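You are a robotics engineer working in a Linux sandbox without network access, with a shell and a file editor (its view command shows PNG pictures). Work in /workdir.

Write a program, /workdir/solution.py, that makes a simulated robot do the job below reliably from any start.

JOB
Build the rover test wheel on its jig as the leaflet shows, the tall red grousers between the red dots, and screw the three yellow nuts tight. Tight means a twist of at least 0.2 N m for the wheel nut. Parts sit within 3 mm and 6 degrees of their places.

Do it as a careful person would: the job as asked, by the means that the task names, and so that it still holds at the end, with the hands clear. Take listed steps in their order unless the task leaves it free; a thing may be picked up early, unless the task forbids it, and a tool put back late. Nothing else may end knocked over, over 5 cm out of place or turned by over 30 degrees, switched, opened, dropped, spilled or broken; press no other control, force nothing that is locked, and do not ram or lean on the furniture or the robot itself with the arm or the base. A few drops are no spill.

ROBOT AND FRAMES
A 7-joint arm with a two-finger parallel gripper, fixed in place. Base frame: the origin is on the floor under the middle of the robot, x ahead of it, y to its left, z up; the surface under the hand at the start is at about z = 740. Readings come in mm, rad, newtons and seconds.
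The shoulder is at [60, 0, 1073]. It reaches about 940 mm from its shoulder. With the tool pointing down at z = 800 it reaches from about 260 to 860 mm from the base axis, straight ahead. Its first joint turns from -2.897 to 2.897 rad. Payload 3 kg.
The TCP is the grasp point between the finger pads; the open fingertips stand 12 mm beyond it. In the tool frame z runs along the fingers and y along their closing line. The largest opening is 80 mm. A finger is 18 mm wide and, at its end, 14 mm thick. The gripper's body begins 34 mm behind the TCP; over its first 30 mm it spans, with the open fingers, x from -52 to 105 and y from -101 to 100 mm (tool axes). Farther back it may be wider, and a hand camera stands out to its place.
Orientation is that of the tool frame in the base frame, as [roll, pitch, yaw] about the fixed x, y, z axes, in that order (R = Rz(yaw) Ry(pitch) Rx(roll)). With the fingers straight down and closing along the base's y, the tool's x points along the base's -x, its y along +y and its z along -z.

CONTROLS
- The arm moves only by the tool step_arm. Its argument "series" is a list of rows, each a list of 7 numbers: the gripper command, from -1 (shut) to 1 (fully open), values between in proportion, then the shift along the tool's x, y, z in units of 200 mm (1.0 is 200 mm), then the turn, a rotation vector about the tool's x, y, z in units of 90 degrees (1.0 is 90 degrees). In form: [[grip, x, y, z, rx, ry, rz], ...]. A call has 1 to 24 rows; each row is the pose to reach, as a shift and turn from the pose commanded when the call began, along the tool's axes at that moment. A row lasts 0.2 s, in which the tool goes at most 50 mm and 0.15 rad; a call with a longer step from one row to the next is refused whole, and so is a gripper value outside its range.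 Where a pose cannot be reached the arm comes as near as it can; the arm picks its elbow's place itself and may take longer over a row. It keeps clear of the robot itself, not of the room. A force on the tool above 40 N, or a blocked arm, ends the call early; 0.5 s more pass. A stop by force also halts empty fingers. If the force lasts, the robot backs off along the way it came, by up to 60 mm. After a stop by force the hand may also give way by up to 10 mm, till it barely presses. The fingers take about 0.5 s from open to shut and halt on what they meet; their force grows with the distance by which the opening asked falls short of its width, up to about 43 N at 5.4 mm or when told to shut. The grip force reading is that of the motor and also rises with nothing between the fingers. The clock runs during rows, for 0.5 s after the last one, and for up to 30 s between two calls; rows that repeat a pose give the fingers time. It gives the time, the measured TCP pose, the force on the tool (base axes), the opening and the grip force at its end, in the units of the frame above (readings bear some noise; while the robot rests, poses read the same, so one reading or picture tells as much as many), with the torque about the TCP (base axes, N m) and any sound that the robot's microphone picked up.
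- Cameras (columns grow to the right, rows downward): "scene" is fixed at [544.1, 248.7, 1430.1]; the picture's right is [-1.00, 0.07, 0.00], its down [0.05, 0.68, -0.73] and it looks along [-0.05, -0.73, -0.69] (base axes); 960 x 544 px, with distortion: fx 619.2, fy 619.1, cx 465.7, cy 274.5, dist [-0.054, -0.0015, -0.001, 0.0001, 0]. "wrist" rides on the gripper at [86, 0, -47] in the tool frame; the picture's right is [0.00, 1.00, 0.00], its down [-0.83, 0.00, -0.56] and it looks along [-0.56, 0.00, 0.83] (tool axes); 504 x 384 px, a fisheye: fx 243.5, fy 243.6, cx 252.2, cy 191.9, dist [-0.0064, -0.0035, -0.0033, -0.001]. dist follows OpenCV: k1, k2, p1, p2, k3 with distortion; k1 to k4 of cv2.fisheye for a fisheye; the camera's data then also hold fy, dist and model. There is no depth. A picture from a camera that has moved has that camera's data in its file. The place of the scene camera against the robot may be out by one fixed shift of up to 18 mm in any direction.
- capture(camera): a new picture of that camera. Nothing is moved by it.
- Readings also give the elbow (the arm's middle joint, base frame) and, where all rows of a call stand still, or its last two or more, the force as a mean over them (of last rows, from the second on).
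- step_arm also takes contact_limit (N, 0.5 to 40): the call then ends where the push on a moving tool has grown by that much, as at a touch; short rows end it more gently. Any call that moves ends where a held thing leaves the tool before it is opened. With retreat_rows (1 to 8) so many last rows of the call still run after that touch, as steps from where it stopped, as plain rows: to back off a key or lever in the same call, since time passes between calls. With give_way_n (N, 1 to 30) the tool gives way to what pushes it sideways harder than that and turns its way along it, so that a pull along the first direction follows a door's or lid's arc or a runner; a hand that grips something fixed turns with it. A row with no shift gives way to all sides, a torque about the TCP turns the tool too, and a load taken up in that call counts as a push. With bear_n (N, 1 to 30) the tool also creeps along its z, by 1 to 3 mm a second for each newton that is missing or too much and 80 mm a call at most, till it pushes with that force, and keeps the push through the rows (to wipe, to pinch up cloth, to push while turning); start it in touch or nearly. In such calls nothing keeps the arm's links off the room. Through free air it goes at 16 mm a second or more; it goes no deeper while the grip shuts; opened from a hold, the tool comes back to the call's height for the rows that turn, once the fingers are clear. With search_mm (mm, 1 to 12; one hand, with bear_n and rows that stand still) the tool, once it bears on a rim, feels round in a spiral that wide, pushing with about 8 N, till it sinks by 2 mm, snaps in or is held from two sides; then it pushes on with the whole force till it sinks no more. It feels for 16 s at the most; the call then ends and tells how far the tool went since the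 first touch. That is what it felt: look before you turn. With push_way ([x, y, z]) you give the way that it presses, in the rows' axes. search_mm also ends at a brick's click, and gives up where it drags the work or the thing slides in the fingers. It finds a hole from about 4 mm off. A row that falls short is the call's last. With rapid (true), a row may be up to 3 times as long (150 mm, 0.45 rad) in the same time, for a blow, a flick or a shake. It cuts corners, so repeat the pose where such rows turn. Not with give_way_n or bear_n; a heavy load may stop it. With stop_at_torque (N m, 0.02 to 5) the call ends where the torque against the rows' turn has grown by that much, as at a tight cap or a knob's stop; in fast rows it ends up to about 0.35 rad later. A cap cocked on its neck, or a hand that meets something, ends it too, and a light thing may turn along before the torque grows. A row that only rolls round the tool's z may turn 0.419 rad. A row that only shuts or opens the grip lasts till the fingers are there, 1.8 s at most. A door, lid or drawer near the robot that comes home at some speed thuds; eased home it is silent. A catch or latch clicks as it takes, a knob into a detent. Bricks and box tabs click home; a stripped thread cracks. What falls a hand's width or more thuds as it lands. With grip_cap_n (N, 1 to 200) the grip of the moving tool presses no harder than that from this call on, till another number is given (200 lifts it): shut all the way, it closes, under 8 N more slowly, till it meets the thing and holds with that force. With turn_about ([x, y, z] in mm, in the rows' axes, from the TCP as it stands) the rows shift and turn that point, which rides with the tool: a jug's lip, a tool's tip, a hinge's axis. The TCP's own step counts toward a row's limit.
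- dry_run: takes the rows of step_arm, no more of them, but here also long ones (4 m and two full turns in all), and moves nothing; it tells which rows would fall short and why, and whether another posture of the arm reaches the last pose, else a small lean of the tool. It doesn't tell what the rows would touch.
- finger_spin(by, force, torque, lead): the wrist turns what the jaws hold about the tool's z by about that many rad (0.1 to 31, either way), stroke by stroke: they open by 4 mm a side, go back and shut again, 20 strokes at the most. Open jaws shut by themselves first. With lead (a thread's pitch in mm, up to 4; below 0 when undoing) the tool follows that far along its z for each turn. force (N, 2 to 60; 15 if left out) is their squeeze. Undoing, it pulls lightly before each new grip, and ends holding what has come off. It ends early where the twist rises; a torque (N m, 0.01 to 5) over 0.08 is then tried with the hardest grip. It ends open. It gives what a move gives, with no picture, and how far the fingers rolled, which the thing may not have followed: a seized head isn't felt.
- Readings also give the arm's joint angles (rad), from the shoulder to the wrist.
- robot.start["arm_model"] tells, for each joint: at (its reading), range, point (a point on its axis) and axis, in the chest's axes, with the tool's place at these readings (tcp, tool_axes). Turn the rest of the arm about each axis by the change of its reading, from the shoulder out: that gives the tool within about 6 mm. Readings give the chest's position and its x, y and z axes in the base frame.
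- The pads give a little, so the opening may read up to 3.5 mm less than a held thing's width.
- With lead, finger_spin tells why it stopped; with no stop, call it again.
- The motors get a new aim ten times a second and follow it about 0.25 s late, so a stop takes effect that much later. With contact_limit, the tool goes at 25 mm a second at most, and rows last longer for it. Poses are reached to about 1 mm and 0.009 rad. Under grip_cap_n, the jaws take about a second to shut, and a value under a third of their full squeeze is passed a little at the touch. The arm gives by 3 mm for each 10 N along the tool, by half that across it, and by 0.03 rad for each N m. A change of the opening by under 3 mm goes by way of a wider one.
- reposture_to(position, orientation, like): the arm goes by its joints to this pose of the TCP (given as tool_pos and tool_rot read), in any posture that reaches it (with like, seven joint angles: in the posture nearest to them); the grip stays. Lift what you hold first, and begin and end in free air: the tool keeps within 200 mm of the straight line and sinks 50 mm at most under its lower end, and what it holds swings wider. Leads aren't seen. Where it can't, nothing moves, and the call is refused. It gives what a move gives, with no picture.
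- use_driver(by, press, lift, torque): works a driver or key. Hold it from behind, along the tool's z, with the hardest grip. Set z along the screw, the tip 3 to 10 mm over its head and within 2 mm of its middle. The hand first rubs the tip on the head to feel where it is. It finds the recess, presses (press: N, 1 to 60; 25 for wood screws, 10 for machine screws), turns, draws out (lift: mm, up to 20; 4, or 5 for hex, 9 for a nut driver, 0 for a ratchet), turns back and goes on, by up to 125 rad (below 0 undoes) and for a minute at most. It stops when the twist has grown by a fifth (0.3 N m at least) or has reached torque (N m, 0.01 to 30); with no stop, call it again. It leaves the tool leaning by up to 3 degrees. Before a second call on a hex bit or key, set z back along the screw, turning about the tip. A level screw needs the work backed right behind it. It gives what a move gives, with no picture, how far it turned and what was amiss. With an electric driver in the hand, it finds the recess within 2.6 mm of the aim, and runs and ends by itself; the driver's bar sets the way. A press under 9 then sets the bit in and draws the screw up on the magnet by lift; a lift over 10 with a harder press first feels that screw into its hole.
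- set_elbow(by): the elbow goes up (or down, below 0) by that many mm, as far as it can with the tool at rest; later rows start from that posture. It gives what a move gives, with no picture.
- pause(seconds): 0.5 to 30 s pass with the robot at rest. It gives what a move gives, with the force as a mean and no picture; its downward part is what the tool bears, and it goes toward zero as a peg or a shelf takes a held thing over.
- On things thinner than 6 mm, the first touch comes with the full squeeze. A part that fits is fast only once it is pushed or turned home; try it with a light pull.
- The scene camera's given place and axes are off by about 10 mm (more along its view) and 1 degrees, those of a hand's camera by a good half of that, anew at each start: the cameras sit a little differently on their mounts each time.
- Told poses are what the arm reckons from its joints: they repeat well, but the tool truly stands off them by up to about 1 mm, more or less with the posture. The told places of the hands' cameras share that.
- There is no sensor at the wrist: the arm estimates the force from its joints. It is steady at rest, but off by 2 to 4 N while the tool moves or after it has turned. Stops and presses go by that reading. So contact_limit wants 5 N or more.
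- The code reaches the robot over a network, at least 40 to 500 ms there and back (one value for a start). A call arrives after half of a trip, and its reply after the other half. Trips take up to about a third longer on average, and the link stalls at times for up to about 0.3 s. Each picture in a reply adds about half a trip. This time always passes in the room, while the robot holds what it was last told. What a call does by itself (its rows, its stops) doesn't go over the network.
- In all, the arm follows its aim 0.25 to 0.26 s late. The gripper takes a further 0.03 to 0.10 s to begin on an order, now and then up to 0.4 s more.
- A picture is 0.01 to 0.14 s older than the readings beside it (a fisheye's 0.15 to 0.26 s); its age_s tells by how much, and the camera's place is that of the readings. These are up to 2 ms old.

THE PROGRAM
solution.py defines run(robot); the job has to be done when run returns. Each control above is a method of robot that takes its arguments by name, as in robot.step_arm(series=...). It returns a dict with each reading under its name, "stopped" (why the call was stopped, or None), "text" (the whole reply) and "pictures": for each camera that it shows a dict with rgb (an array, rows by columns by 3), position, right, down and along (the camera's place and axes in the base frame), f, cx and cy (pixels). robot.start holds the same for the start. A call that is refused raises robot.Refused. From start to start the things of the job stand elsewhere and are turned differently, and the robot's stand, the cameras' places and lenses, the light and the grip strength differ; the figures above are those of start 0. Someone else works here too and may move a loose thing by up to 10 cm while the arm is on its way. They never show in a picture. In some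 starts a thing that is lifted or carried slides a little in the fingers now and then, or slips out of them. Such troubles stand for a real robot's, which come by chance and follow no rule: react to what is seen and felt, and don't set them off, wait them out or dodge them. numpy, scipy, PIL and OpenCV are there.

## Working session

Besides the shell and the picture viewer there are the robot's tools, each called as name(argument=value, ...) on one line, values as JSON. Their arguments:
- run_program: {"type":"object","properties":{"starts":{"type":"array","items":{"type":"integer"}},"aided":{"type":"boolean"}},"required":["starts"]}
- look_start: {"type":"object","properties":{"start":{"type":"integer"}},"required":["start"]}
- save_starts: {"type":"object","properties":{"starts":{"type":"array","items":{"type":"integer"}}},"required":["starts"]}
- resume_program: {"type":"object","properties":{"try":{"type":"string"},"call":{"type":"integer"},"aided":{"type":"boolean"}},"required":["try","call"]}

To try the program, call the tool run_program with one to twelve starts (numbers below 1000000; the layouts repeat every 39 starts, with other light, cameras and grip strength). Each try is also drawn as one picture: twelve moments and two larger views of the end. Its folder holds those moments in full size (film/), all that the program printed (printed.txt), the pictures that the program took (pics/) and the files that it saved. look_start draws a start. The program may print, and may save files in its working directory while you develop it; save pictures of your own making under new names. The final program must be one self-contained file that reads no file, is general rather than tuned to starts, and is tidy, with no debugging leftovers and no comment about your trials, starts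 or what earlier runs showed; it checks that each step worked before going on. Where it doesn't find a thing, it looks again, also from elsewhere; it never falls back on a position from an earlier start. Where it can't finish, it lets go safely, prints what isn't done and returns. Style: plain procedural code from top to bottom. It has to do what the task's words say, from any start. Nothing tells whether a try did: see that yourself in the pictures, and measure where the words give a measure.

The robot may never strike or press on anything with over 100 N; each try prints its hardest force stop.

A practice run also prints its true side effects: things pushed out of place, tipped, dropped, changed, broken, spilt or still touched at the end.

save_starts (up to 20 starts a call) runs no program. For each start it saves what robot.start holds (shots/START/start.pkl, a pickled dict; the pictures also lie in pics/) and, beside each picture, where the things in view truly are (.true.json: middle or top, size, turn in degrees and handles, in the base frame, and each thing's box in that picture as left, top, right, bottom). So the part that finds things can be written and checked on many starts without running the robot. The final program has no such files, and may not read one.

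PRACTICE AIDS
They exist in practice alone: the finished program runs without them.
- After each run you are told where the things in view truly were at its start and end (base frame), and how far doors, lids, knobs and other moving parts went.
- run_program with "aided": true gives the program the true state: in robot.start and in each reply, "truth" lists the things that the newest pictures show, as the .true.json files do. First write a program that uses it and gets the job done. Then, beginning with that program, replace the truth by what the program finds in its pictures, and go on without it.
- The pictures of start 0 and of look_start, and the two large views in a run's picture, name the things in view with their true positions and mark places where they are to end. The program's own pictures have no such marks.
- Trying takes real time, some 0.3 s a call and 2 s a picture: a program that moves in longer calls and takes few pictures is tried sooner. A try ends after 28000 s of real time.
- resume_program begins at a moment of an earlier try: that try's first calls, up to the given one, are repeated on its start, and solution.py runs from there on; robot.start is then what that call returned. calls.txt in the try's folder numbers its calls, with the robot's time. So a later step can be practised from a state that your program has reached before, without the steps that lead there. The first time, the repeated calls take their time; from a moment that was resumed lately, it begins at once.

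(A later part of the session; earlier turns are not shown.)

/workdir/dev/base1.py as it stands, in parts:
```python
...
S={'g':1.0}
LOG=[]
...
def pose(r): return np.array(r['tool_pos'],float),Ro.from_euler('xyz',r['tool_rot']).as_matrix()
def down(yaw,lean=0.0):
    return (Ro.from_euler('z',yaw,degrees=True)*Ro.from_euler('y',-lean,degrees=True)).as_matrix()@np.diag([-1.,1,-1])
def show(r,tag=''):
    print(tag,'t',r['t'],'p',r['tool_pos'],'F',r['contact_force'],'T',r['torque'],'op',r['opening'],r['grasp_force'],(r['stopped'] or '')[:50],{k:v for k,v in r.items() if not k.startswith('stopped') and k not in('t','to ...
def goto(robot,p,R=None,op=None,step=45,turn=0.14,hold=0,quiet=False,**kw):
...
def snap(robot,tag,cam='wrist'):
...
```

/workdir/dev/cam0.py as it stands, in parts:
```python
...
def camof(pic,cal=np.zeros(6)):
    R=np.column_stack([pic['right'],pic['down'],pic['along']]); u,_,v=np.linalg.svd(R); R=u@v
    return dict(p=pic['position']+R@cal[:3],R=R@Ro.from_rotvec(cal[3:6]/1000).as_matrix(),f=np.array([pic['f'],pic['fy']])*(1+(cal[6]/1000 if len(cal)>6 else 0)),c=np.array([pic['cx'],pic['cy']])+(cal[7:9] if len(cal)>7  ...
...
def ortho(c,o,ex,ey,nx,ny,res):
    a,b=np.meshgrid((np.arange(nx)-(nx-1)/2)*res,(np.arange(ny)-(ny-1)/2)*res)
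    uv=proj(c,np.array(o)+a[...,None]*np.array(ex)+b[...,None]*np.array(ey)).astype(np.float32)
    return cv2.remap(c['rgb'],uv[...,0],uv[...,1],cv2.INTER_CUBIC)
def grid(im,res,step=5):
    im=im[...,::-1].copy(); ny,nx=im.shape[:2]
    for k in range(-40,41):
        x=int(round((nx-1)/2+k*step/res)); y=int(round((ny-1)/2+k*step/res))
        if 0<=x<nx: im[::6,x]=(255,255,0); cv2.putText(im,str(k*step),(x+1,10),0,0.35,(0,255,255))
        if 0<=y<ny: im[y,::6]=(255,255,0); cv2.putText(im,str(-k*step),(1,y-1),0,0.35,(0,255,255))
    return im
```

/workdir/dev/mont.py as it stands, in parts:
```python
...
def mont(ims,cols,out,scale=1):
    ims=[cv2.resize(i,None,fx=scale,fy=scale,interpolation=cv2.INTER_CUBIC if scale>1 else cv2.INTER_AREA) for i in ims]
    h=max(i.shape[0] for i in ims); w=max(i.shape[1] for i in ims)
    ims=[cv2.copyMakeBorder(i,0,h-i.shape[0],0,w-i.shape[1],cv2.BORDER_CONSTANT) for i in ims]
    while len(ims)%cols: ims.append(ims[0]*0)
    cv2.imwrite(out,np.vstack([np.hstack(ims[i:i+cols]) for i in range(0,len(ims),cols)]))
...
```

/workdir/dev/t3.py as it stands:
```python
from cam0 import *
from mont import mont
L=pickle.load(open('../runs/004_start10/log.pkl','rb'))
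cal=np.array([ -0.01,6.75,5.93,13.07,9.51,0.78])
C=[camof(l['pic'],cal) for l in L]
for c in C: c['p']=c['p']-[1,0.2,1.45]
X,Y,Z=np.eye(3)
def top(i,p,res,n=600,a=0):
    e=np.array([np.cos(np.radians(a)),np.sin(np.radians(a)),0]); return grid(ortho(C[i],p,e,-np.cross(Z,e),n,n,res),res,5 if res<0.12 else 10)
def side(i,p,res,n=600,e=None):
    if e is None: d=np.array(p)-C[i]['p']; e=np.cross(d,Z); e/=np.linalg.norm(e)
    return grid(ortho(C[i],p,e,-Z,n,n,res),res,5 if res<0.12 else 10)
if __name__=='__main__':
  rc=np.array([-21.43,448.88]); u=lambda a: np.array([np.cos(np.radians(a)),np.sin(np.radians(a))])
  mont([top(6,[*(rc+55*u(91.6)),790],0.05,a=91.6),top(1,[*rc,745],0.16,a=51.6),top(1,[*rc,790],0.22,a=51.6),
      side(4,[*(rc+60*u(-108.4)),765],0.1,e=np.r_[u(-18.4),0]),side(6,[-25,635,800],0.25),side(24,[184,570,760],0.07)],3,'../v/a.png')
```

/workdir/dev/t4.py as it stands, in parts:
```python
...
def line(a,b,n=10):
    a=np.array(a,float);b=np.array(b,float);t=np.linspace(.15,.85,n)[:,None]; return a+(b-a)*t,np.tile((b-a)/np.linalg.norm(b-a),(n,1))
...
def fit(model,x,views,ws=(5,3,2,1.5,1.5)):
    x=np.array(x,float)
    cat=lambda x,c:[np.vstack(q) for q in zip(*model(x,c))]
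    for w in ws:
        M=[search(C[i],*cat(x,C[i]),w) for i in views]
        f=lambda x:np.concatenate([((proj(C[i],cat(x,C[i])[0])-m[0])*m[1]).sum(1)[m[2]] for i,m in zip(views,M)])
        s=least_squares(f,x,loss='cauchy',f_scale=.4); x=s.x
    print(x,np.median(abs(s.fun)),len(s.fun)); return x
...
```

```bash
cd /workdir; grep -v "^snap" runs/007*/printed.txt | cut -c1-260 | head -72
```

```text
 t 45.4 p [-14.9, 707.7, 899.1] F [-0.5, 0.5, 1.0] T [-0.18, -0.01, 0.06] op 2.2 41.9  {}
-- (0, 0)
TIP [0.16 0.19 4.4 ]
 t 49.2 p [-15.2, 707.7, 859.9] F [1.2, -0.4, 0.4] T [0.04, 0.08, -0.07] op 2.2 42.0  {}
-- (0.7, 0)
TIP [0.54 0.08 3.9 ]
 t 53.1 p [-15.0, 707.6, 859.2] F [-0.1, 0.4, -0.3] T [0.0, -0.04, 0.16] op 2.2 42.2  {}
-- (1.4, 0)
TIP [1.96 0.25 4.47]
 t 57.0 p [-13.7, 707.7, 859.6] F [-0.1, -0.1, 0.8] T [0.04, -0.03, 0.11] op 2.2 41.6  {}
-- (2.1, 0)
TIP [ 1.65 -0.05  4.37]
 t 60.8 p [-13.5, 707.8, 859.2] F [-0.6, 0.1, 0.5] T [-0.13, 0.14, 0.15] op 2.2 41.8  {}
-- (-0.7, 0)
TIP [-0.61  0.47  4.42]
 t 64.5 p [-16.0, 708.2, 867.4] F [-0.3, -1.0, 1.3] T [0.05, -0.04, 0.0] op 2.2 41.7 stopped in row 6: the force on the tool changed by {}
still t 72.3 p [-14.7, 706.7, 822.5] F [-0.7, 0.5, 0.2] T [0.03, -0.03, 0.02] op 2.2 42.4 stopped in row 4: it sank and bears again, or is h {'the tool went since the first touch': [1.4, -1.6, -44.9]}
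-- (-1.4, 0)
TIP [-0.97  0.34  4.77]
 t 76.0 p [-16.5, 707.9, 867.7] F [-0.4, -0.6, 0.8] T [-0.08, 0.03, 0.12] op 2.2 41.8 stopped in row 5: the force on the tool changed by {}
still t 84.4 p [-14.6, 706.5, 822.4] F [-0.9, -2.3, -0.2] T [0.16, -0.1, 0.07] op 2.2 41.8 stopped in row 4: it sank and bears again, or is h {'the tool went since the first touch': [1.8, -1.5, -44.8]}
-- (-2.1, 0)
TIP [-1.91  0.52  4.53]
 t 88.3 p [-17.1, 708.3, 867.4] F [-0.5, 0.1, 0.4] T [-0.02, 0.0, 0.13] op 2.2 41.7 stopped in row 6: the force on the tool changed by {}
still t 97.2 p [-15.2, 706.9, 822.4] F [0.0, -0.3, -0.8] T [0.08, -0.19, 0.1] op 2.2 41.9 stopped in row 4: it sank and bears again, or is h {'the tool went since the first touch': [2.4, -1.3, -44.9]}
-- (0, 0.7)
TIP [0.08 0.87 4.72]
 t 101.1 p [-15.4, 707.8, 859.7] F [-0.2, 0.9, 0.4] T [0.02, 0.02, 0.36] op 2.2 42.0  {}
-- (0, 1.4)
TIP [-0.18  1.55  4.2 ]
 t 104.7 p [-15.3, 708.7, 860.1] F [-0.1, -0.7, 1.8] T [-0.03, 0.04, 0.24] op 2.2 41.9  {}
-- (0, 2.1)
TIP [0.7  2.07 4.32]
 t 108.4 p [-15.1, 709.1, 859.6] F [0.2, -3.2, 0.4] T [0.05, 0.16, 0.07] op 2.2 42.8  {}
-- (0, -0.7)
TIP [-0.11 -0.31  5.24]
 t 112.0 p [-15.4, 707.5, 859.4] F [-0.1, -0.1, 0.8] T [-0.02, -0.09, 0.11] op 2.2 42.0  {}
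-- (0, -1.4)
TIP [ 0.04 -1.77  4.29]
 t 115.9 p [-15.6, 706.3, 860.1] F [0.2, 0.9, 1.4] T [-0.06, -0.02, 0.14] op 2.2 42.4  {}
-- (0, -2.1)
TIP [ 0.82 -1.93  4.52]
 t 119.5 p [-15.4, 706.3, 860.7] F [1.2, 2.3, 0.4] T [0.28, 0.07, 0.15] op 2.2 41.9  {}
-- (0, 0)
TIP [0.3  0.4  4.15]
 t 123.3 p [-14.9, 707.6, 859.9] F [-0.2, 0.8, 0.2] T [-0.12, 0.05, 0.14] op 2.2 41.3  {}
 t 125.5 p [-15.2, 707.3, 822.4] F [0.8, 0.2, 2.4] T [-0.06, 0.06, -0.01] op 2.2 41.7  {}
 t 127.1 p [-15.0, 707.2, 820.4] F [0.3, 0.1, -0.7] T [0.03, -0.01, -0.07] op 14.3 0.1  {}
 t 128.2 p [-15.1, 707.1, 899.6] F [2.2, 0.5, -1.8] T [-0.08, 0.34, -0.08] op 14.3 0.1  {}
 t 129.6 p [-163.6, 710.7, 899.5] F [1.9, 1.0, -0.8] T [0.06, 0.22, -0.08] op 44.3 0.0  {}
 t 131.2 p [-164.7, 711.2, 760.1] F [1.0, 0.3, 0.2] T [0.01, -0.03, -0.19] op 44.3 0.0  {}
 t 132.9 p [-164.5, 710.5, 759.6] F [1.0, 0.4, 0.1] T [-0.03, 0.05, -0.23] op 24.6 41.8  {}
 t 134.7 p [-164.0, 709.9, 889.6] F [1.9, 0.8, -2.4] T [-0.05, 0.1, -0.19] op 24.6 42.0  {}
 t 136.3 p [-15.6, 636.9, 889.6] F [1.8, -1.0, -1.5] T [0.07, 0.21, -0.18] op 24.6 41.5  {}
 t 137.6 p [-15.3, 637.3, 868.0] F [2.3, -0.8, -0.9] T [0.1, 0.21, -0.02] op 24.6 41.7  {}
 t 139.3 p [-15.3, 637.5, 847.3] F [-0.8, -0.8, 3.1] T [-0.1, -0.04, 0.03] op 24.6 42.5  {}
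 t 141.6 p [-15.2, 637.6, 847.4] F [-0.7, 0.5, -0.5] T [-0.02, -0.01, 0.04] op 29.7 0.0  {}
 t 142.8 p [-14.9, 637.0, 900.2] F [0.0, 0.3, -0.6] T [-0.02, 0.15, -0.18] op 29.7 0.0  {}
 t 144.6 p [184.5, 570.0, 899.8] F [-1.3, 1.2, -1.7] T [-0.08, -0.14, -0.03] op 39.7 0.0  {}
 t 145.8 p [185.2, 570.6, 775.4] F [-1.1, 0.5, -0.5] T [-0.13, -0.12, -0.03] op 39.7 0.0  {}
 t 147.0 p [184.9, 570.2, 774.9] F [-0.9, 0.5, -1.1] T [-0.15, -0.07, -0.05] op 24.6 42.0  {}
 t 148.6 p [183.9, 570.1, 899.4] F [-1.3, 0.6, -1.3] T [-0.08, -0.06, -0.14] op 24.6 41.8  {}
 t 150.2 p [-15.5, 669.3, 900.3] F [-0.9, 1.0, -0.3] T [0.05, -0.13, -0.1] op 24.6 41.8  {}
 t 151.1 p [-15.7, 669.4, 880.1] F [-1.9, 1.1, -0.6] T [-0.14, -0.22, 0.02] op 24.6 41.7  {}
 t 153.4 p [-15.2, 668.9, 866.5] F [0.6, 0.8, 0.8] T [-0.09, 0.02, 0.11] op 24.6 41.9 stopped in row 8: the force on the tool changed by {}
still t 155.1 p [-15.1, 668.9, 866.5] F [0.9, -0.7, 3.9] T [-0.12, -0.08, 0.12] op 24.6 41.8  {}
spin t 183.4 p [-15.1, 669.4, 865.0] F [1.2, 0.0, 0.0] T [0.01, 0.15, -0.14] op 39.2 0.0  {'fingers rolled': 6.283, 'strokes': 4}
[{'name': 'wheel nut', 'centre': [-15.0, 669.0, 850.0], 'size': [26.0, 26.0, 26.0], 'yaw': 32.0, 'tilt': 0, 'foot_top_z': [837.0, 863.0]}]
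spin t 213.5 p [-14.8, 669.1, 863.9] F [-0.1, -0.9, 0.2] T [0.02, 0.06, -0.13] op 39.2 0.0  {'fingers rolled': 6.283, 'strokes': 4}
[{'name': 'wheel nut', 'centre': [-15.0, 669.0, 849.0], 'size': [26.0, 26.0, 26.0], 'yaw': 33.0, 'tilt': 0, 'foot_top_z': [836.0, 862.0]}]
spin t 242.9 p [-15.1, 668.9, 862.6] F [1.0, 0.9, -0.5] T [-0.01, 0.12, -0.17] op 38.9 0.0  {'fingers rolled': 6.283, 'strokes': 4}
[{'name': 'wheel nut', 'centre': [-15.0, 669.0, 848.0], 'size': [26.0, 26.0, 26.0], 'yaw': 37.0, 'tilt': 0, 'foot_top_z': [835.0, 861.0]}]
```

```bash
cd /workdir; tail -3 runs/007_start10/calls.txt; cat dev/base1.py > solution.py; cat >> solution.py <<'E'
U=lambda a: np.array([np.cos(np.radians(a)),np.sin(np.radians(a))])
J=np.array([-15.31,637.14])
def nut(robot):
    snap(robot,'a'); print([(t['centre'],t['yaw']) for t in LOG[-1]['truth'] if t['name']=='wheel nut' and t['centre'][2]>800])
def run(robot):
    S['p'],S['R']=pose(robot.start); S['g']=0
    G=J+32*U(90)
    goto(robot,[*G,860.5],down(90))
    for tq in (0.3,0.3,0.3,0.5):
        r=robot.finger_spin(by=6.28,force=15,torque=tq,lead=1.0); show(r,'spin'); print(r['stopped']); S['p'],S['R']=pose(r);nut(robot)
    goto(robot,[*G,860.0],down(90)); goto(robot,[*G,860.0],op=0)
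    for k in range(16):
        r=goto(robot,[*G,860.0],down(90-4*k),hold=2)
        if k%4==3: nut(robot)
    goto(robot,[*G,860.0],op=36)
    goto(robot,[*G,900.0])
    pickle.dump(LOG,open('log.pkl','wb'))
E
```

```text
147 272.9 s capture
148 302.3 s finger_spin
149 302.4 s capture
```

resume_program(try="007_start10", call=148, aided=true)

```text
start 10: the program ran to its end; ended at 458 s after 33 calls; force stops 0; side effects: none; picture: runs/008_start10/film.png
truly, at the start (base frame, mm): hub flange middle [30.0, 776.0, 752.0], turned 12.0 degrees; slotted rim middle [-21.0, 449.0, 765.0], turned -38.0 degrees; tall grouser middle [188.0, 627.0, 768.0], turned 84.0 degrees; low grouser middle [135.0, 626.0, 768.0], turned 84.0 degrees; low grouser middle [239.0, 616.0, 768.0], turned 84.0 degrees; tall grouser middle [246.0, 688.0, 768.0], turned 84.0 degrees; low grouser middle [142.0, 693.0, 768.0], turned 84.0 degrees; low grouser middle [194.0, 688.0, 768.0], turned 84.0 degrees; tall grouser middle [149.0, 765.0, 768.0], turned 84.0 degrees; low grouser middle [200.0, 754.0, 768.0], turned 84.0 degrees; low grouser middle [252.0, 749.0, 768.0], turned 84.0 degrees; keeper disc middle [-164.0, 710.0, 748.0], turned 0.0 degrees; wheel nut middle [125.0, 556.0, 759.0], turned 174.0 degrees; wheel nut middle [184.0, 570.0, 759.0], turned 31.0 degrees; wheel nut middle [235.0, 545.0, 759.0], turned 174.0 degrees; parts board middle [191.0, 655.0, 748.0], turned -6.0 degrees
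truly, at the end (base frame, mm): slotted rim middle [-15.0, 637.0, 803.0], turned -120.0 degrees; tall grouser middle [-15.0, 704.0, 805.0], turned 90.0 degrees; low grouser middle [135.0, 626.0, 768.0], turned 84.0 degrees; low grouser middle [239.0, 616.0, 768.0], turned 84.0 degrees; tall grouser middle [246.0, 688.0, 768.0], turned 84.0 degrees; low grouser middle [142.0, 693.0, 768.0], turned 84.0 degrees; low grouser middle [194.0, 688.0, 768.0], turned 84.0 degrees; tall grouser middle [149.0, 765.0, 768.0], turned 84.0 degrees; low grouser middle [200.0, 754.0, 768.0], turned 84.0 degrees; low grouser middle [252.0, 749.0, 768.0], turned 84.0 degrees; keeper disc middle [-15.0, 637.0, 836.0], turned 0.0 degrees; wheel nut middle [125.0, 556.0, 759.0], turned 174.0 degrees; wheel nut middle [-15.0, 669.0, 845.0], turned -13.0 degrees; wheel nut middle [235.0, 545.0, 759.0], turned 174.0 degrees; parts board middle [191.0, 655.0, 748.0], turned -6.0 degrees; wheel leaflet middle [-24.0, 944.0, 873.0], turned 1.0 degrees
ne
snap 3 a p [-15.12 668.41 859.7 ] err [0.08 0.01 0.  ] [ 0.87  0.3  -1.32] read [-0.68  0.89  1.1 ]
[([-15.0, 669.0, 845.0], 8.0)]
 t 434.9 p [-15.0, 669.2, 859.9] F [-0.4, -0.4, -0.5] T [0.11, 0.04, -0.03] op 39.7 0.0  {}
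 t 435.9 p [-15.1, 669.2, 859.9] F [0.1, 0.6, -0.3] T [0.07, 0.23, -0.12] op 24.3 41.8  {}
 t 437.1 p [-15.1, 669.2, 859.9] F [0.1, -0.3, -0.1] T [0.11, 0.3, -0.06] op 24.3 41.7  {}
 t 438.3 p [-15.0, 669.2, 859.9] F [-0.9, -0.5, -0.5] T [0.21, -0.19, -0.06] op 24.0 41.7  {}
 t 439.6 p [-15.1, 669.2, 859.9] F [0.1, -0.9, -0.4] T [0.2, 0.03, 0.09] op 24.0 42.3  {}
 t 440.8 p [-15.1, 669.2, 859.9] F [0.4, -1.4, 1.1] T [0.09, 0.03, 0.13] op 24.0 42.0  {}
snap 4 a p [-15.22 668.97 860.11] err [ 0.09 -0.17  0.11] [-0.17  1.61  3.14] read [ 0.12  0.23 -0.21]
[([-15.0, 669.0, 845.0], 4.0)]
 t 442.2 p [-15.1, 669.1, 859.9] F [-1.5, 2.1, -0.4] T [0.22, 0.1, 0.19] op 24.0 42.0  {}
 t 443.4 p [-15.1, 669.1, 859.9] F [-0.7, 1.5, -0.6] T [0.19, 0.13, 0.16] op 24.0 41.8  {}
 t 444.6 p [-15.1, 669.1, 859.9] F [-0.2, 0.9, -0.6] T [0.27, 0.27, -0.01] op 24.0 42.4  {}
 t 445.9 p [-15.1, 669.1, 859.9] F [0.5, -0.2, -0.4] T [0.33, 0.26, 0.01] op 24.0 42.2  {}
snap 5 a p [-14.93 668.92 859.82] err [ 0.38 -0.22 -0.18] [-2.28  3.83  6.35] read [-0.17  0.18  0.08]
[([-15.0, 669.0, 845.0], -9.0)]
 t 447.3 p [-15.1, 669.0, 859.9] F [0.4, 1.3, -1.1] T [0.21, 0.17, 0.17] op 24.3 42.2  {}
 t 448.5 p [-15.2, 669.0, 859.9] F [0.1, 2.3, -1.2] T [0.24, 0.19, 0.14] op 24.3 41.7  {}
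 t 449.7 p [-15.2, 669.0, 859.8] F [0.1, 0.5, -1.6] T [0.06, -0.14, -0.11] op 24.6 41.8  {}
 t 450.9 p [-15.3, 668.8, 859.8] F [0.0, 0.9, -2.5] T [0.35, 0.26, -0.11] op 24.6 42.0  {}
snap 6 a p [-15.09 668.71 859.76] err [ 0.22 -0.43 -0.24] [-0.03  3.11  4.44] read [-0.21  0.09  0.04]
[([-15.0, 669.0, 845.0], -13.0)]
 t 452.4 p [-15.3, 668.9, 859.8] F [0.2, -2.2, 0.0] T [0.15, 0.08, -0.21] op 24.6 41.9  {}
 t 453.6 p [-15.5, 668.9, 859.8] F [0.2, -1.2, -0.9] T [0.27, -0.02, -0.19] op 24.3 41.7  {}
 t 454.8 p [-15.6, 668.8, 859.8] F [-0.8, -1.7, 0.9] T [0.17, -0.27, -0.21] op 24.0 41.9  {}
 t 456.0 p [-15.5, 668.9, 859.8] F [-0.4, -2.3, 1.7] T [0.29, -0.28, -0.08] op 24.0 41.8  {}
snap 7 a p [-15.45 668.72 859.8 ] err [-0.14 -0.42 -0.2 ] [-0.11  2.02  6.42] read [-0.05  0.18  0.  ]
[([-15.0, 669.0, 845.0], -13.0)]
 t 457.3 p [-15.5, 668.9, 859.8] F [0.0, -0.1, -0.6] T [0.3, -0.1, -0.23] op 36.2 0.0  {}
 t 458.1 p [-15.5, 668.2, 900.1] F [0.6, 0.4, -2.3] T [0.16, 0.04, -0.23] op 36.2 0.1  {}
```

```bash
cd /workdir; cat runs/008*/printed.txt | cut -c1-360 | head -22
```

```text
 t 303.6 p [-15.8, 669.3, 860.8] F [2.0, -0.3, 0.0] T [0.1, 0.21, -0.12] op 40.5 0.0  {}
spin t 333.8 p [-15.2, 668.7, 859.6] F [1.2, 0.8, -0.7] T [-0.08, 0.14, -0.08] op 38.6 0.0  {'fingers rolled': 6.283, 'strokes': 4}
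None
snap 0 a p [-15.48 668.59 859.71] err [-0.28 -0.11  0.11] [-0.12  0.9  -0.25] read [-0.32  0.71  1.09]
[([-15.0, 669.0, 845.0], 45.0)]
spin t 368.0 p [-15.1, 669.0, 859.3] F [1.6, 0.9, -0.4] T [-0.01, 0.35, 0.01] op 38.6 0.1  {'fingers rolled': 6.283, 'strokes': 4}
None
snap 1 a p [-14.91 668.69 859.27] err [ 0.19 -0.31 -0.03] [ 0.57  0.83 -0.21] read [-0.89  0.61  1.53]
[([-15.0, 669.0, 845.0], 14.0)]
spin t 403.4 p [-15.1, 669.1, 859.4] F [0.4, -0.2, -0.6] T [0.11, 0.12, 0.0] op 38.9 0.1  {'fingers rolled': 6.283, 'strokes': 4}
None
snap 2 a p [-14.84 668.98 859.64] err [ 0.26 -0.12  0.24] [ 0.99  0.09 -0.49] read [-0.96  0.32  1.16]
[([-15.0, 669.0, 845.0], 9.0)]
spin t 433.3 p [-15.2, 668.4, 859.7] F [-0.2, -0.7, -0.8] T [0.16, 0.08, -0.05] op 38.9 0.0  {'fingers rolled': 6.283, 'strokes': 4}
None
snap 3 a p [-15.12 668.41 859.7 ] err [0.08 0.01 0.  ] [ 0.87  0.3  -1.32] read [-0.68  0.89  1.1 ]
[([-15.0, 669.0, 845.0], 8.0)]
 t 434.9 p [-15.0, 669.2, 859.9] F [-0.4, -0.4, -0.5] T [0.11, 0.04, -0.03] op 39.7 0.0  {}
 t 435.9 p [-15.1, 669.2, 859.9] F [0.1, 0.6, -0.3] T [0.07, 0.23, -0.12] op 24.3 41.8  {}
 t 437.1 p [-15.1, 669.2, 859.9] F [0.1, -0.3, -0.1] T [0.11, 0.3, -0.06] op 24.3 41.7  {}
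 t 438.3 p [-15.0, 669.2, 859.9] F [-0.9, -0.5, -0.5] T [0.21, -0.19, -0.06] op 24.0 41.7  {}
 t 439.6 p [-15.1, 669.2, 859.9] F [0.1, -0.9, -0.4] T [0.2, 0.03, 0.09] op 24.0 42.3  {}
```

```bash
cd /workdir; cat dev/base1.py > solution.py; cat >> solution.py <<'E'
U=lambda a: np.array([np.cos(np.radians(a)),np.sin(np.radians(a))])
J=np.array([-15.31,637.14])
def nut(robot):
    snap(robot,'a'); print([(t['centre'],t['yaw']) for t in LOG[-1]['truth'] if t['name']=='wheel nut' and t['centre'][2]>800],time.time()%10000)
def run(robot):
    S['p'],S['R']=pose(robot.start); S['g']=0
    G=J+32*U(90)
    goto(robot,[*G,858.5],down(200)); nut(robot)
    goto(robot,S['p'],op=0)
    def roll(n,d,**kw):
        r=robot.step_arm(series=[[S['g'],0,0,0,0,0,d*k/(np.pi/2)] for k in range(1,n+1)],**kw); S['r']=r; show(r,'roll'); print(r['tool_rot'],r['joint angles']); S['p'],S['R']=pose(r)
    roll(12,0.4,stop_at_torque=0.25); nut(robot)
    goto(robot,S['p'],op=36); roll(7,-0.4)
    goto(robot,[*G,858.0],down(90))
    for tq in (0.25,0.35,0.5):
        r=robot.finger_spin(by=4.7,force=60,torque=tq,lead=1.0); show(r,'spin'); print(r['stopped']); S['p'],S['R']=pose(r);nut(robot)
    goto(robot,[*G,857.5],down(200)); goto(robot,S['p'],op=0)
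    for tq in (0.2,0.3,0.4,0.6):
        roll(12,0.06,stop_at_torque=tq); nut(robot)
        goto(robot,S['p'],op=32,hold=3);goto(robot,S['p'],op=0)
    goto(robot,[*G,858.0],op=36)
    goto(robot,[*G,900.0])
    pickle.dump(LOG,open('log.pkl','wb'))
E
```

```text
(no output)
```

resume_program(try="007_start10", call=148, aided=true)

```text
start 10: the program ran to its end; ended at 392 s after 34 calls; force stops 0; side effects: none; picture: runs/009_start10/film.png
truly, at the start (base frame, mm): hub flange middle [30.0, 776.0, 752.0], turned 12.0 degrees; slotted rim middle [-21.0, 449.0, 765.0], turned -38.0 degrees; tall grouser middle [188.0, 627.0, 768.0], turned 84.0 degrees; low grouser middle [135.0, 626.0, 768.0], turned 84.0 degrees; low grouser middle [239.0, 616.0, 768.0], turned 84.0 degrees; tall grouser middle [246.0, 688.0, 768.0], turned 84.0 degrees; low grouser middle [142.0, 693.0, 768.0], turned 84.0 degrees; low grouser middle [194.0, 688.0, 768.0], turned 84.0 degrees; tall grouser middle [149.0, 765.0, 768.0], turned 84.0 degrees; low grouser middle [200.0, 754.0, 768.0], turned 84.0 degrees; low grouser middle [252.0, 749.0, 768.0], turned 84.0 degrees; keeper disc middle [-164.0, 710.0, 748.0], turned 0.0 degrees; wheel nut middle [125.0, 556.0, 759.0], turned 174.0 degrees; wheel nut middle [184.0, 570.0, 759.0], turned 31.0 degrees; wheel nut middle [235.0, 545.0, 759.0], turned 174.0 degrees; parts board middle [191.0, 655.0, 748.0], turned -6.0 degrees
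truly, at the end (base frame, mm): slotted rim middle [-15.0, 637.0, 803.0], turned -120.0 degrees; tall grouser middle [-15.0, 704.0, 805.0], turned 90.0 degrees; low grouser middle [135.0, 626.0, 768.0], turned 84.0 degrees; low grouser middle [239.0, 616.0, 768.0], turned 84.0 degrees; tall grouser middle [246.0, 688.0, 768.0], turned 84.0 degrees; low grouser middle [142.0, 693.0, 768.0], turned 84.0 degrees; low grouser middle [194.0, 688.0, 768.0], turned 84.0 degrees; tall grouser middle [149.0, 765.0, 768.0], turned 84.0 degrees; low grouser middle [200.0, 754.0, 768.0], turned 84.0 degrees; low grouser middle [252.0, 749.0, 768.0], turned 84.0 degrees; keeper disc middle [-16.0, 637.0, 836.0], turned 0.0 degrees; wheel nut middle [125.0, 556.0, 759.0], turned 174.0 degrees; wheel nut middle [-15.0, 669.0, 845.0], turned -15.0 degrees; wheel nut middle [235.0, 545.0, 759.0], turned 174.0 degrees; parts board middle [191.0, 655.0, 748.0], turned -6.0 degrees; wheel leaflet middle [-24.0, 944.0, 873.0], turned 1.0 degrees
.6, 0.1, 0.5] T [-0.03, -0.16, 0.04] op 36.2 0.0  {}
 t 370.1 p [-15.2, 669.1, 857.9] F [-2.3, 2.4, 0.1] T [-0.28, -0.27, 0.07] op 24.6 41.4  {}
roll t 371.0 p [-15.2, 669.0, 857.9] F [-0.5, 2.2, -0.2] T [-0.33, -0.23, -0.09] op 24.8 42.0 stopped in row 2: the torque grew by the amount as {}
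[3.142, -0.002, 0.328] [1.185, 0.74, 0.578, 1.693, -0.51, 0.862, -1.487]
snap 5 a p [-15.03 669.38 857.52] err [ 0.17  0.38 -0.38] [ 0.66 -0.49 -0.08] read [-0.17 -0.38  0.38]
[([-15.0, 669.0, 845.0], -13.0)] 7424.5853724479675
 t 373.1 p [-15.2, 669.1, 857.9] F [0.7, 0.6, 0.1] T [-0.06, -0.13, 0.01] op 31.9 0.0  {}
 t 374.1 p [-15.2, 669.1, 857.8] F [1.7, -2.2, 1.7] T [0.19, -0.09, -0.01] op 24.8 42.1  {}
roll t 375.1 p [-15.2, 669.0, 857.8] F [0.9, -1.7, 0.8] T [-0.25, 0.12, -0.1] op 24.8 42.3 stopped in row 2: the torque grew by the amount as {}
[-3.141, -0.002, 0.306] [1.187, 0.74, 0.574, 1.693, -0.506, 0.862, -1.466]
snap 6 a p [-15.12 669.12 857.45] err [ 0.08  0.12 -0.35] [-0.1  -0.4   0.18] read [-0.08 -0.12  0.35]
[([-15.0, 669.0, 845.0], -13.0)] 7431.83774805069
 t 376.9 p [-15.2, 669.0, 857.8] F [0.9, 0.2, -0.6] T [-0.05, 0.22, 0.02] op 31.9 0.0  {}
 t 377.9 p [-15.2, 669.1, 857.8] F [1.0, -0.9, -0.3] T [0.25, 0.31, 0.05] op 24.8 41.8  {}
roll t 380.2 p [-15.5, 669.1, 857.8] F [-1.4, -2.0, 1.6] T [0.22, 0.01, -0.17] op 24.3 42.3 stopped in row 7: the torque grew by the amount as {}
[-3.141, 0.002, 0.005] [1.225, 0.724, 0.529, 1.696, -0.459, 0.85, -1.194]
snap 7 a p [-15.48 669.02 857.4 ] err [ 0.02 -0.08 -0.4 ] [ 0.41 -0.27  1.15] read [-0.02  0.08  0.4 ]
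[([-15.0, 669.0, 845.0], -13.0)] 7440.940229415894
 t 382.1 p [-15.6, 669.1, 857.8] F [-2.0, -1.1, 1.5] T [0.11, -0.07, -0.04] op 32.1 0.1  {}
 t 383.1 p [-15.6, 669.1, 857.8] F [-0.9, -3.9, 3.1] T [0.28, 0.03, 0.04] op 24.3 42.2  {}
roll t 386.9 p [-15.4, 669.3, 857.7] F [-0.4, 0.8, -0.4] T [-0.09, -0.26, 0.34] op 24.6 42.2  {}
[3.142, 0.0, -0.696] [1.325, 0.689, 0.41, 1.702, -0.353, 0.824, -0.553]
snap 8 a p [-15.29 669.37 857.39] err [ 0.11  0.07 -0.31] [ 0.29  0.33 -1.49] read [-0.11 -0.07  0.31]
[([-15.0, 669.0, 845.0], -15.0)] 7454.924665927887
 t 388.7 p [-15.4, 669.3, 857.7] F [-0.6, 0.7, -0.8] T [-0.09, -0.15, 0.0] op 31.6 0.0  {}
 t 389.8 p [-15.4, 669.3, 857.7] F [0.2, 0.6, -0.4] T [-0.25, 0.05, 0.03] op 24.6 41.9  {}
 t 390.8 p [-15.4, 669.3, 857.7] F [-0.1, 0.5, -0.7] T [-0.04, -0.12, 0.0] op 35.6 0.1  {}
 t 391.6 p [-15.3, 668.5, 900.3] F [0.4, 0.3, -0.5] T [0.01, 0.07, -0.18] op 35.6 0.0  {}
```

```bash
cd /workdir; cat runs/009*/printed.txt | grep -v ^snap| cut -c1-360 | head -26
```

```text
 t 305.8 p [-15.4, 669.8, 858.6] F [2.4, -0.8, 0.1] T [0.07, 0.38, 0.1] op 40.5 0.0  {}
[([-15.0, 669.0, 846.0], 44.0)] 7321.172023773193
 t 307.0 p [-15.0, 669.0, 858.9] F [2.7, -3.7, 0.3] T [0.07, 0.37, 0.06] op 24.6 42.0  {}
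roll t 310.7 p [-14.9, 668.8, 858.5] F [0.9, -0.7, -3.9] T [0.23, -0.4, -0.71] op 24.3 42.0  {'out of reach, approached as far as the arm can': "row 12 (row 12: the arm would meet the robot's body; short by 0.0 mm and 0.419 rad)"}
[-3.14, -0.003, 2.258] [2.468, 0.962, -0.979, 1.658, 0.913, 1.038, 2.068]
[([-15.0, 669.0, 845.0], 152.0)] 7331.840869426727
 t 311.9 p [-15.5, 669.2, 858.6] F [-1.3, 1.2, -3.9] T [0.26, -0.51, -0.72] op 36.5 0.1  {}
roll t 314.1 p [-15.3, 669.4, 859.1] F [-1.8, 1.3, 0.1] T [-0.14, -0.22, -0.16] op 36.5 0.0  {}
[-3.138, 0.0, -1.223] [2.175, 0.735, -0.569, 1.693, 0.49, 0.86, -0.522]
 t 315.4 p [-15.8, 669.1, 857.4] F [-0.9, 0.8, -0.4] T [-0.04, -0.08, -0.12] op 36.5 0.2  {}
spin t 340.4 p [-15.7, 669.8, 857.1] F [-0.8, 1.0, -0.2] T [-0.11, -0.18, -0.09] op 39.2 0.0 the twist at the wrist rose to the torque asked fo {'fingers rolled': 2.164, 'strokes': 3}
the twist at the wrist rose to the torque asked for
[([-15.0, 669.0, 845.0], 14.0)] 7373.369792461395
spin t 353.4 p [-15.3, 669.7, 857.0] F [-1.9, 0.8, -0.8] T [-0.06, -0.16, -0.14] op 38.1 0.1 the twist at the wrist rose to the torque asked fo {'fingers rolled': 0.035, 'strokes': 2}
the twist at the wrist rose to the torque asked for
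[([-15.0, 669.0, 845.0], -1.0)] 7395.860273599625
spin t 365.4 p [-15.2, 669.7, 857.0] F [-1.2, 0.1, 0.6] T [0.07, -0.21, -0.08] op 38.1 0.1 the twist at the wrist rose to the torque asked fo {'fingers rolled': 0.035, 'strokes': 2}
the twist at the wrist rose to the torque asked for
[([-15.0, 669.0, 845.0], -13.0)] 7416.247318983078
 t 369.0 p [-15.1, 669.1, 857.8] F [-1.6, 0.1, 0.5] T [-0.03, -0.16, 0.04] op 36.2 0.0  {}
 t 370.1 p [-15.2, 669.1, 857.9] F [-2.3, 2.4, 0.1] T [-0.28, -0.27, 0.07] op 24.6 41.4  {}
roll t 371.0 p [-15.2, 669.0, 857.9] F [-0.5, 2.2, -0.2] T [-0.33, -0.23, -0.09] op 24.8 42.0 stopped in row 2: the torque grew by the amount as {}
[3.142, -0.002, 0.328] [1.185, 0.74, 0.578, 1.693, -0.51, 0.862, -1.487]
[([-15.0, 669.0, 845.0], -13.0)] 7424.5853724479675
 t 373.1 p [-15.2, 669.1, 857.9] F [0.7, 0.6, 0.1] T [-0.06, -0.13, 0.01] op 31.9 0.0  {}
 t 374.1 p [-15.2, 669.1, 857.8] F [1.7, -2.2, 1.7] T [0.19, -0.09, -0.01] op 24.8 42.1  {}
```

```bash
cd /workdir/dev; cat > t6.py <<'E'
from t4 import *
import t4,t3
from base1 import MC
def toolcam(pic):
    c=camof(pic,cal); c0=camof(pic); R=c0['R']@MC.T; p=c0['p']-R@[85.7,0,-46.6]
    c['p']=R.T@(c['p']-p); c['R']=R.T@c['R']; return c
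L5=pickle.load(open('../runs/005_start10/log.pkl','rb'));L6=pickle.load(open('../runs/006_start10/log.pkl','rb'));L7=pickle.load(open('../runs/007_start10/log.pkl','rb'))
ims=[grid(ortho(toolcam(L5[27]['pic']),[9,0,0],Y,Z,600,600,.13),.13,10),grid(ortho(toolcam(L6[21]['pic']),[21.7,0,17],Y,Z,600,600,.1),.1,5),grid(ortho(toolcam(L7[24]['pic']),[0,0,10],Y,Z,600,600,.13),.13,10)]
def leaf(x,c):
    o=np.array([x[0],x[1],x[6]]); u=np.r_[U(x[2]),0]; v=np.r_[U(x[2]+90)*np.sin(np.radians(x[3])),np.cos(np.radians(x[3]))]
    cs=[o-u*x[4]/2,o+u*x[4]/2,o+u*x[4]/2+v*x[5],o-u*x[4]/2+v*x[5]]
    return [line(cs[k],cs[(k+1)%4],20) for k in range(4)]
ims.append(top(7,[-24,800,740],.9)[:]); ims[-1]=grid(ortho(C[7],[-24,800,740],X,-Y,600,600,.9),.9,50)
s=pickle.load(open('../shots/10/start.pkl','rb')); c=camof(s['pictures']['wrist'],cal)
ims.append(cv2.resize(L[26]['pic']['rgb'][...,::-1],(600,457)))
c=camof(L6[29]['pic'],cal); c['p']=c['p']-[1,.2,1.45]
ims.append(grid(cv2.convertScaleAbs(ortho(c,[135,626,756],np.r_[U(84),0],-np.r_[U(174),0],600,600,.1),alpha=3),.1,5))
mont(ims,3,'../v/a.png')
E
python3 t6.py
```

```text
(no output)
```

View /workdir/v/a.png

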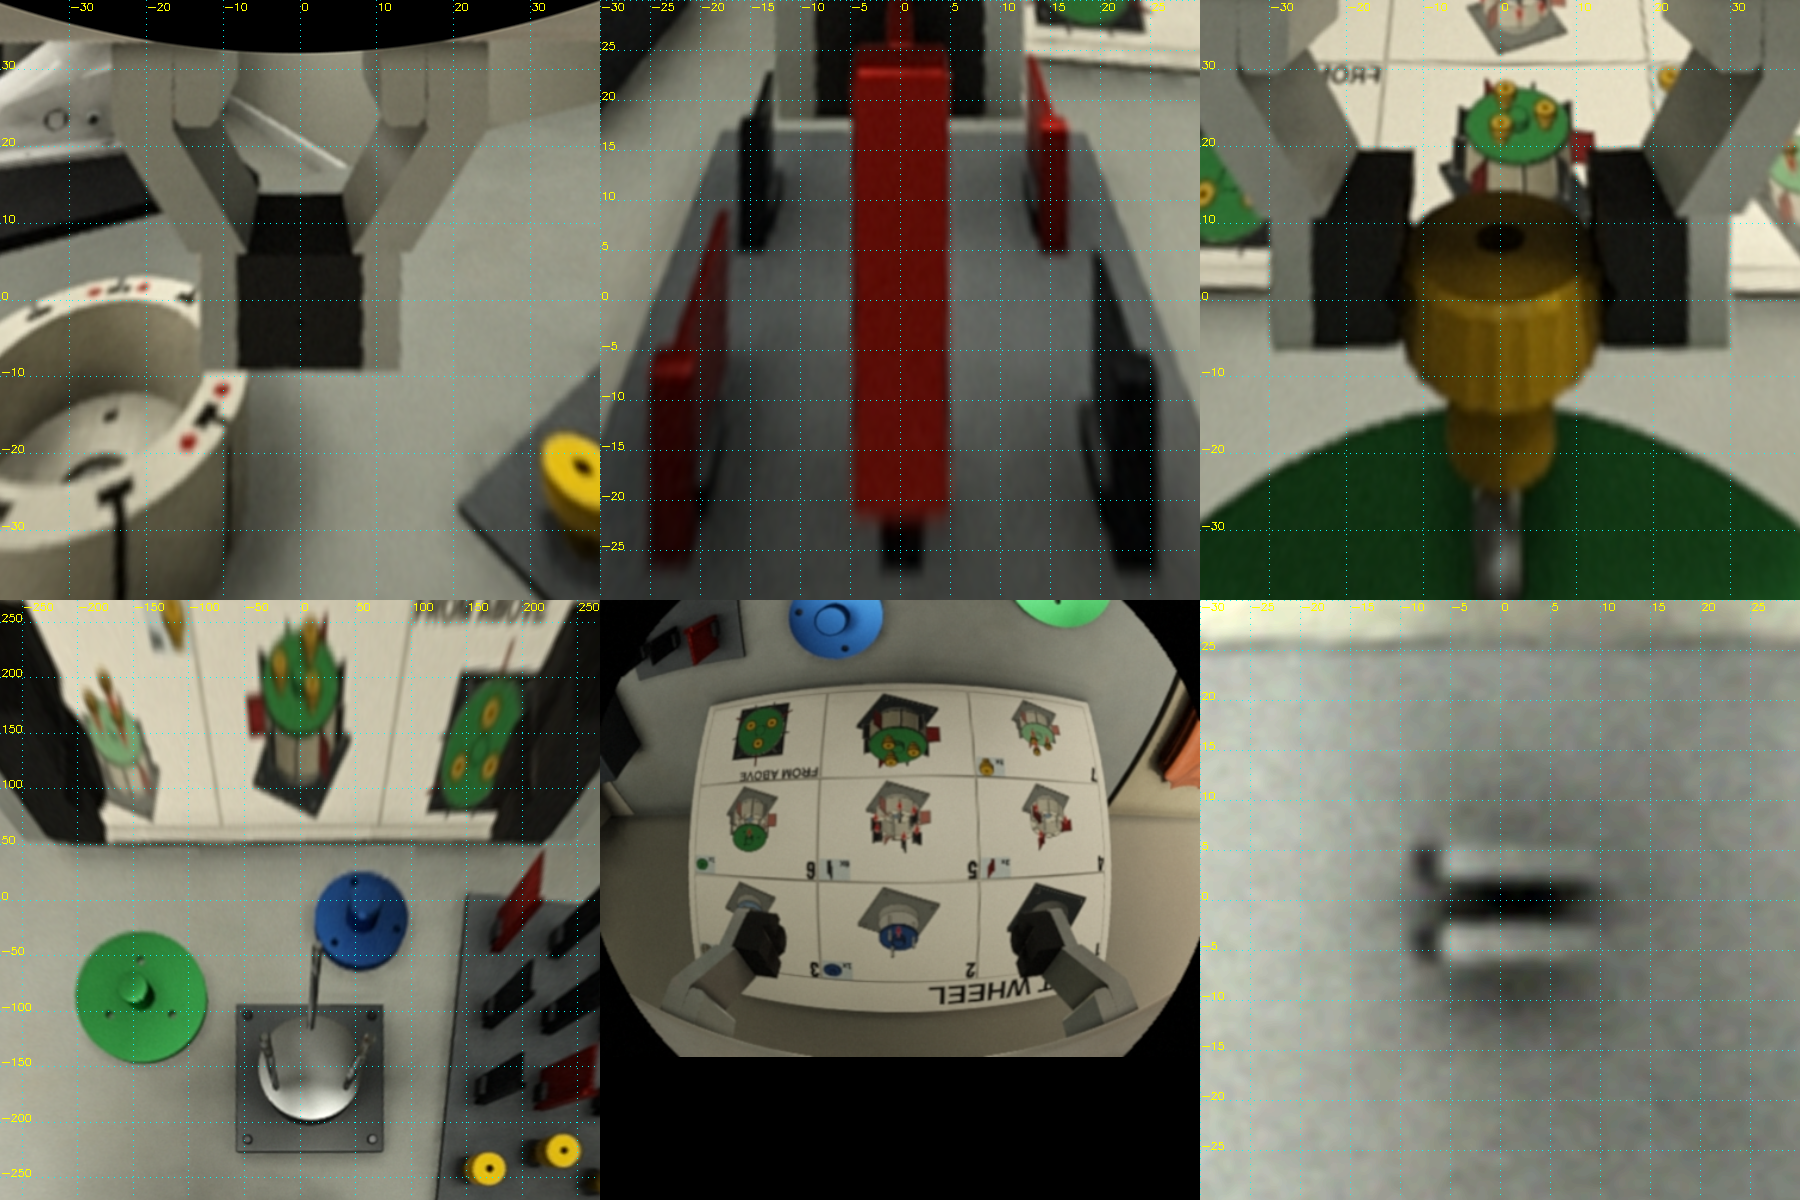

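```bash
cd /workdir/dev; cat > t7.py <<'E'
from t4 import *
def leaf(x,c):
    o=np.array([x[0],x[1],x[6]]); u=np.r_[U(x[2]),0]; v=np.r_[U(x[2]+90)*np.sin(np.radians(x[3])),np.cos(np.radians(x[3]))]
    cs=[o-u*x[4]/2,o+u*x[4]/2,o+u*x[4]/2+v*x[5],o-u*x[4]/2+v*x[5]]
    return [line(cs[k],cs[(k+1)%4],20) for k in range(4)]
import t4
x=fit(leaf,[-23,853,1,30,352,305,742],[26,7,8,12,15,16,17,11],(10,6,4,3,2))
o=np.array([x[0],x[1],x[6]]); u=np.r_[U(x[2]),0]; v=np.r_[U(x[2]+90)*np.sin(np.radians(x[3])),np.cos(np.radians(x[3]))]
mont([grid(ortho(C[i],o+v*150,u,-v,800,700,.5),.5,25) for i in (26,17)],2,'../v/a.png')
E
python3 t7.py
```

```text
[-18.92 847.55   0.48  23.6  307.46 287.76 744.78] 0.1937106529053721 142
```

View /workdir/v/a.png

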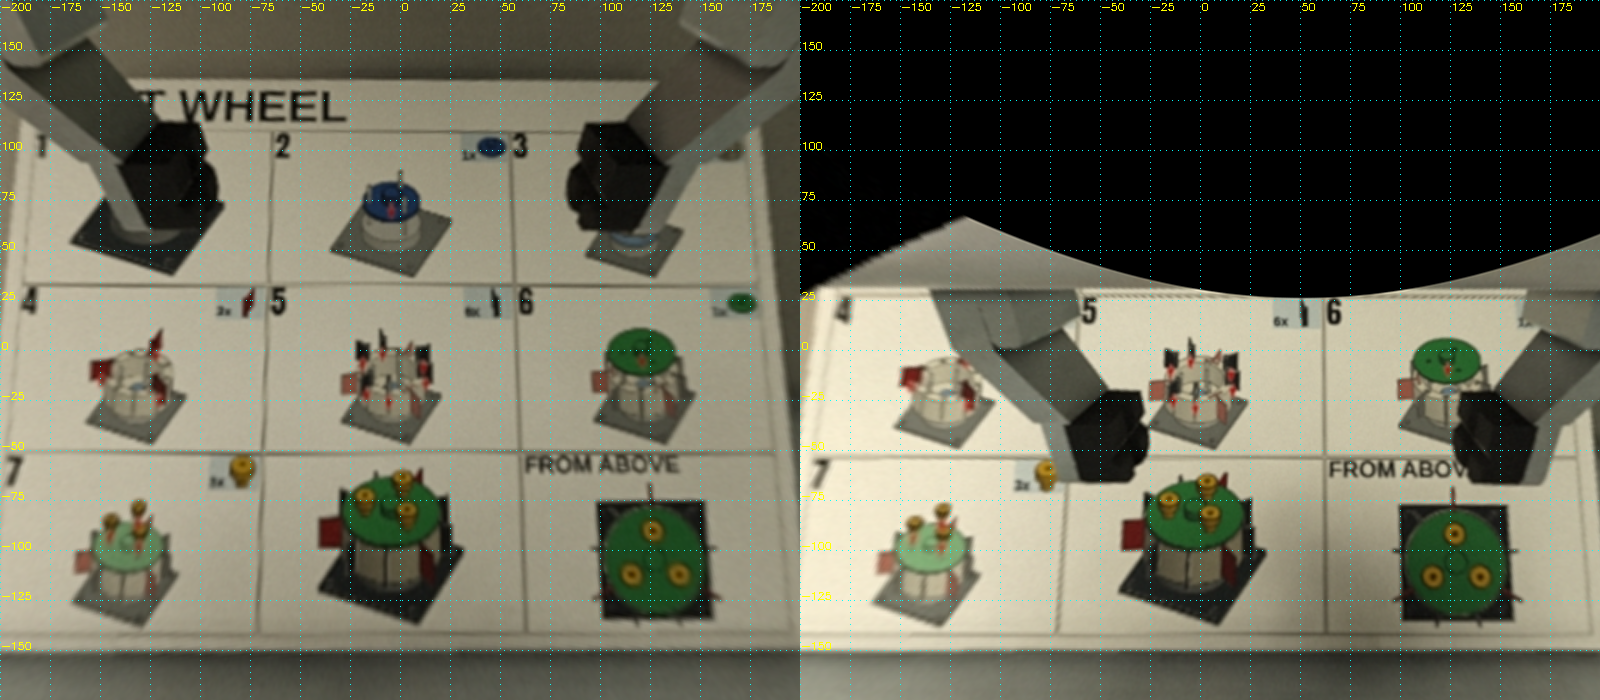

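```bash
cd /workdir/dev; cat > t7.py <<'E'
from t4 import *
def leaf(x,c):
    o=np.array([x[0],x[1],x[6]]); u=np.r_[U(x[2]),0]; v=np.r_[U(x[2]+90)*np.sin(np.radians(x[3])),np.cos(np.radians(x[3]))]
    cs=[o-u*x[4]/2,o+u*x[4]/2,o+u*x[4]/2+v*x[5],o-u*x[4]/2+v*x[5]]
    return [line(cs[k],cs[(k+1)%4],20) for k in range(4)]+[line(o+u*s*x[7],o+u*s*x[7]+v*290,20) for s in(-1,1)]+[line(cs[0]+v*h,cs[1]+v*h,20) for h in x[8:11]]
x=np.array([-23,849,.6,35,420,325,742,67,104,198,292.])
x=fit(leaf,x,[26,7,8,12,15,16,17,11],(6,4,3,2))
o=np.array([x[0],x[1],x[6]]); u=np.r_[U(x[2]),0]; v=np.r_[U(x[2]+90)*np.sin(np.radians(x[3])),np.cos(np.radians(x[3]))]
mont([grid(ortho(C[i],o+v*150,u,-v,700,600,.65),.65,25) for i in (26,)],1,'../v/a.png')
E
python3 t7.py
```

```text
[-24.26 847.16   0.44  29.81 420.47 183.42 745.21  67.16 102.55 196.72 292.  ] 0.18117330595460895 253
```

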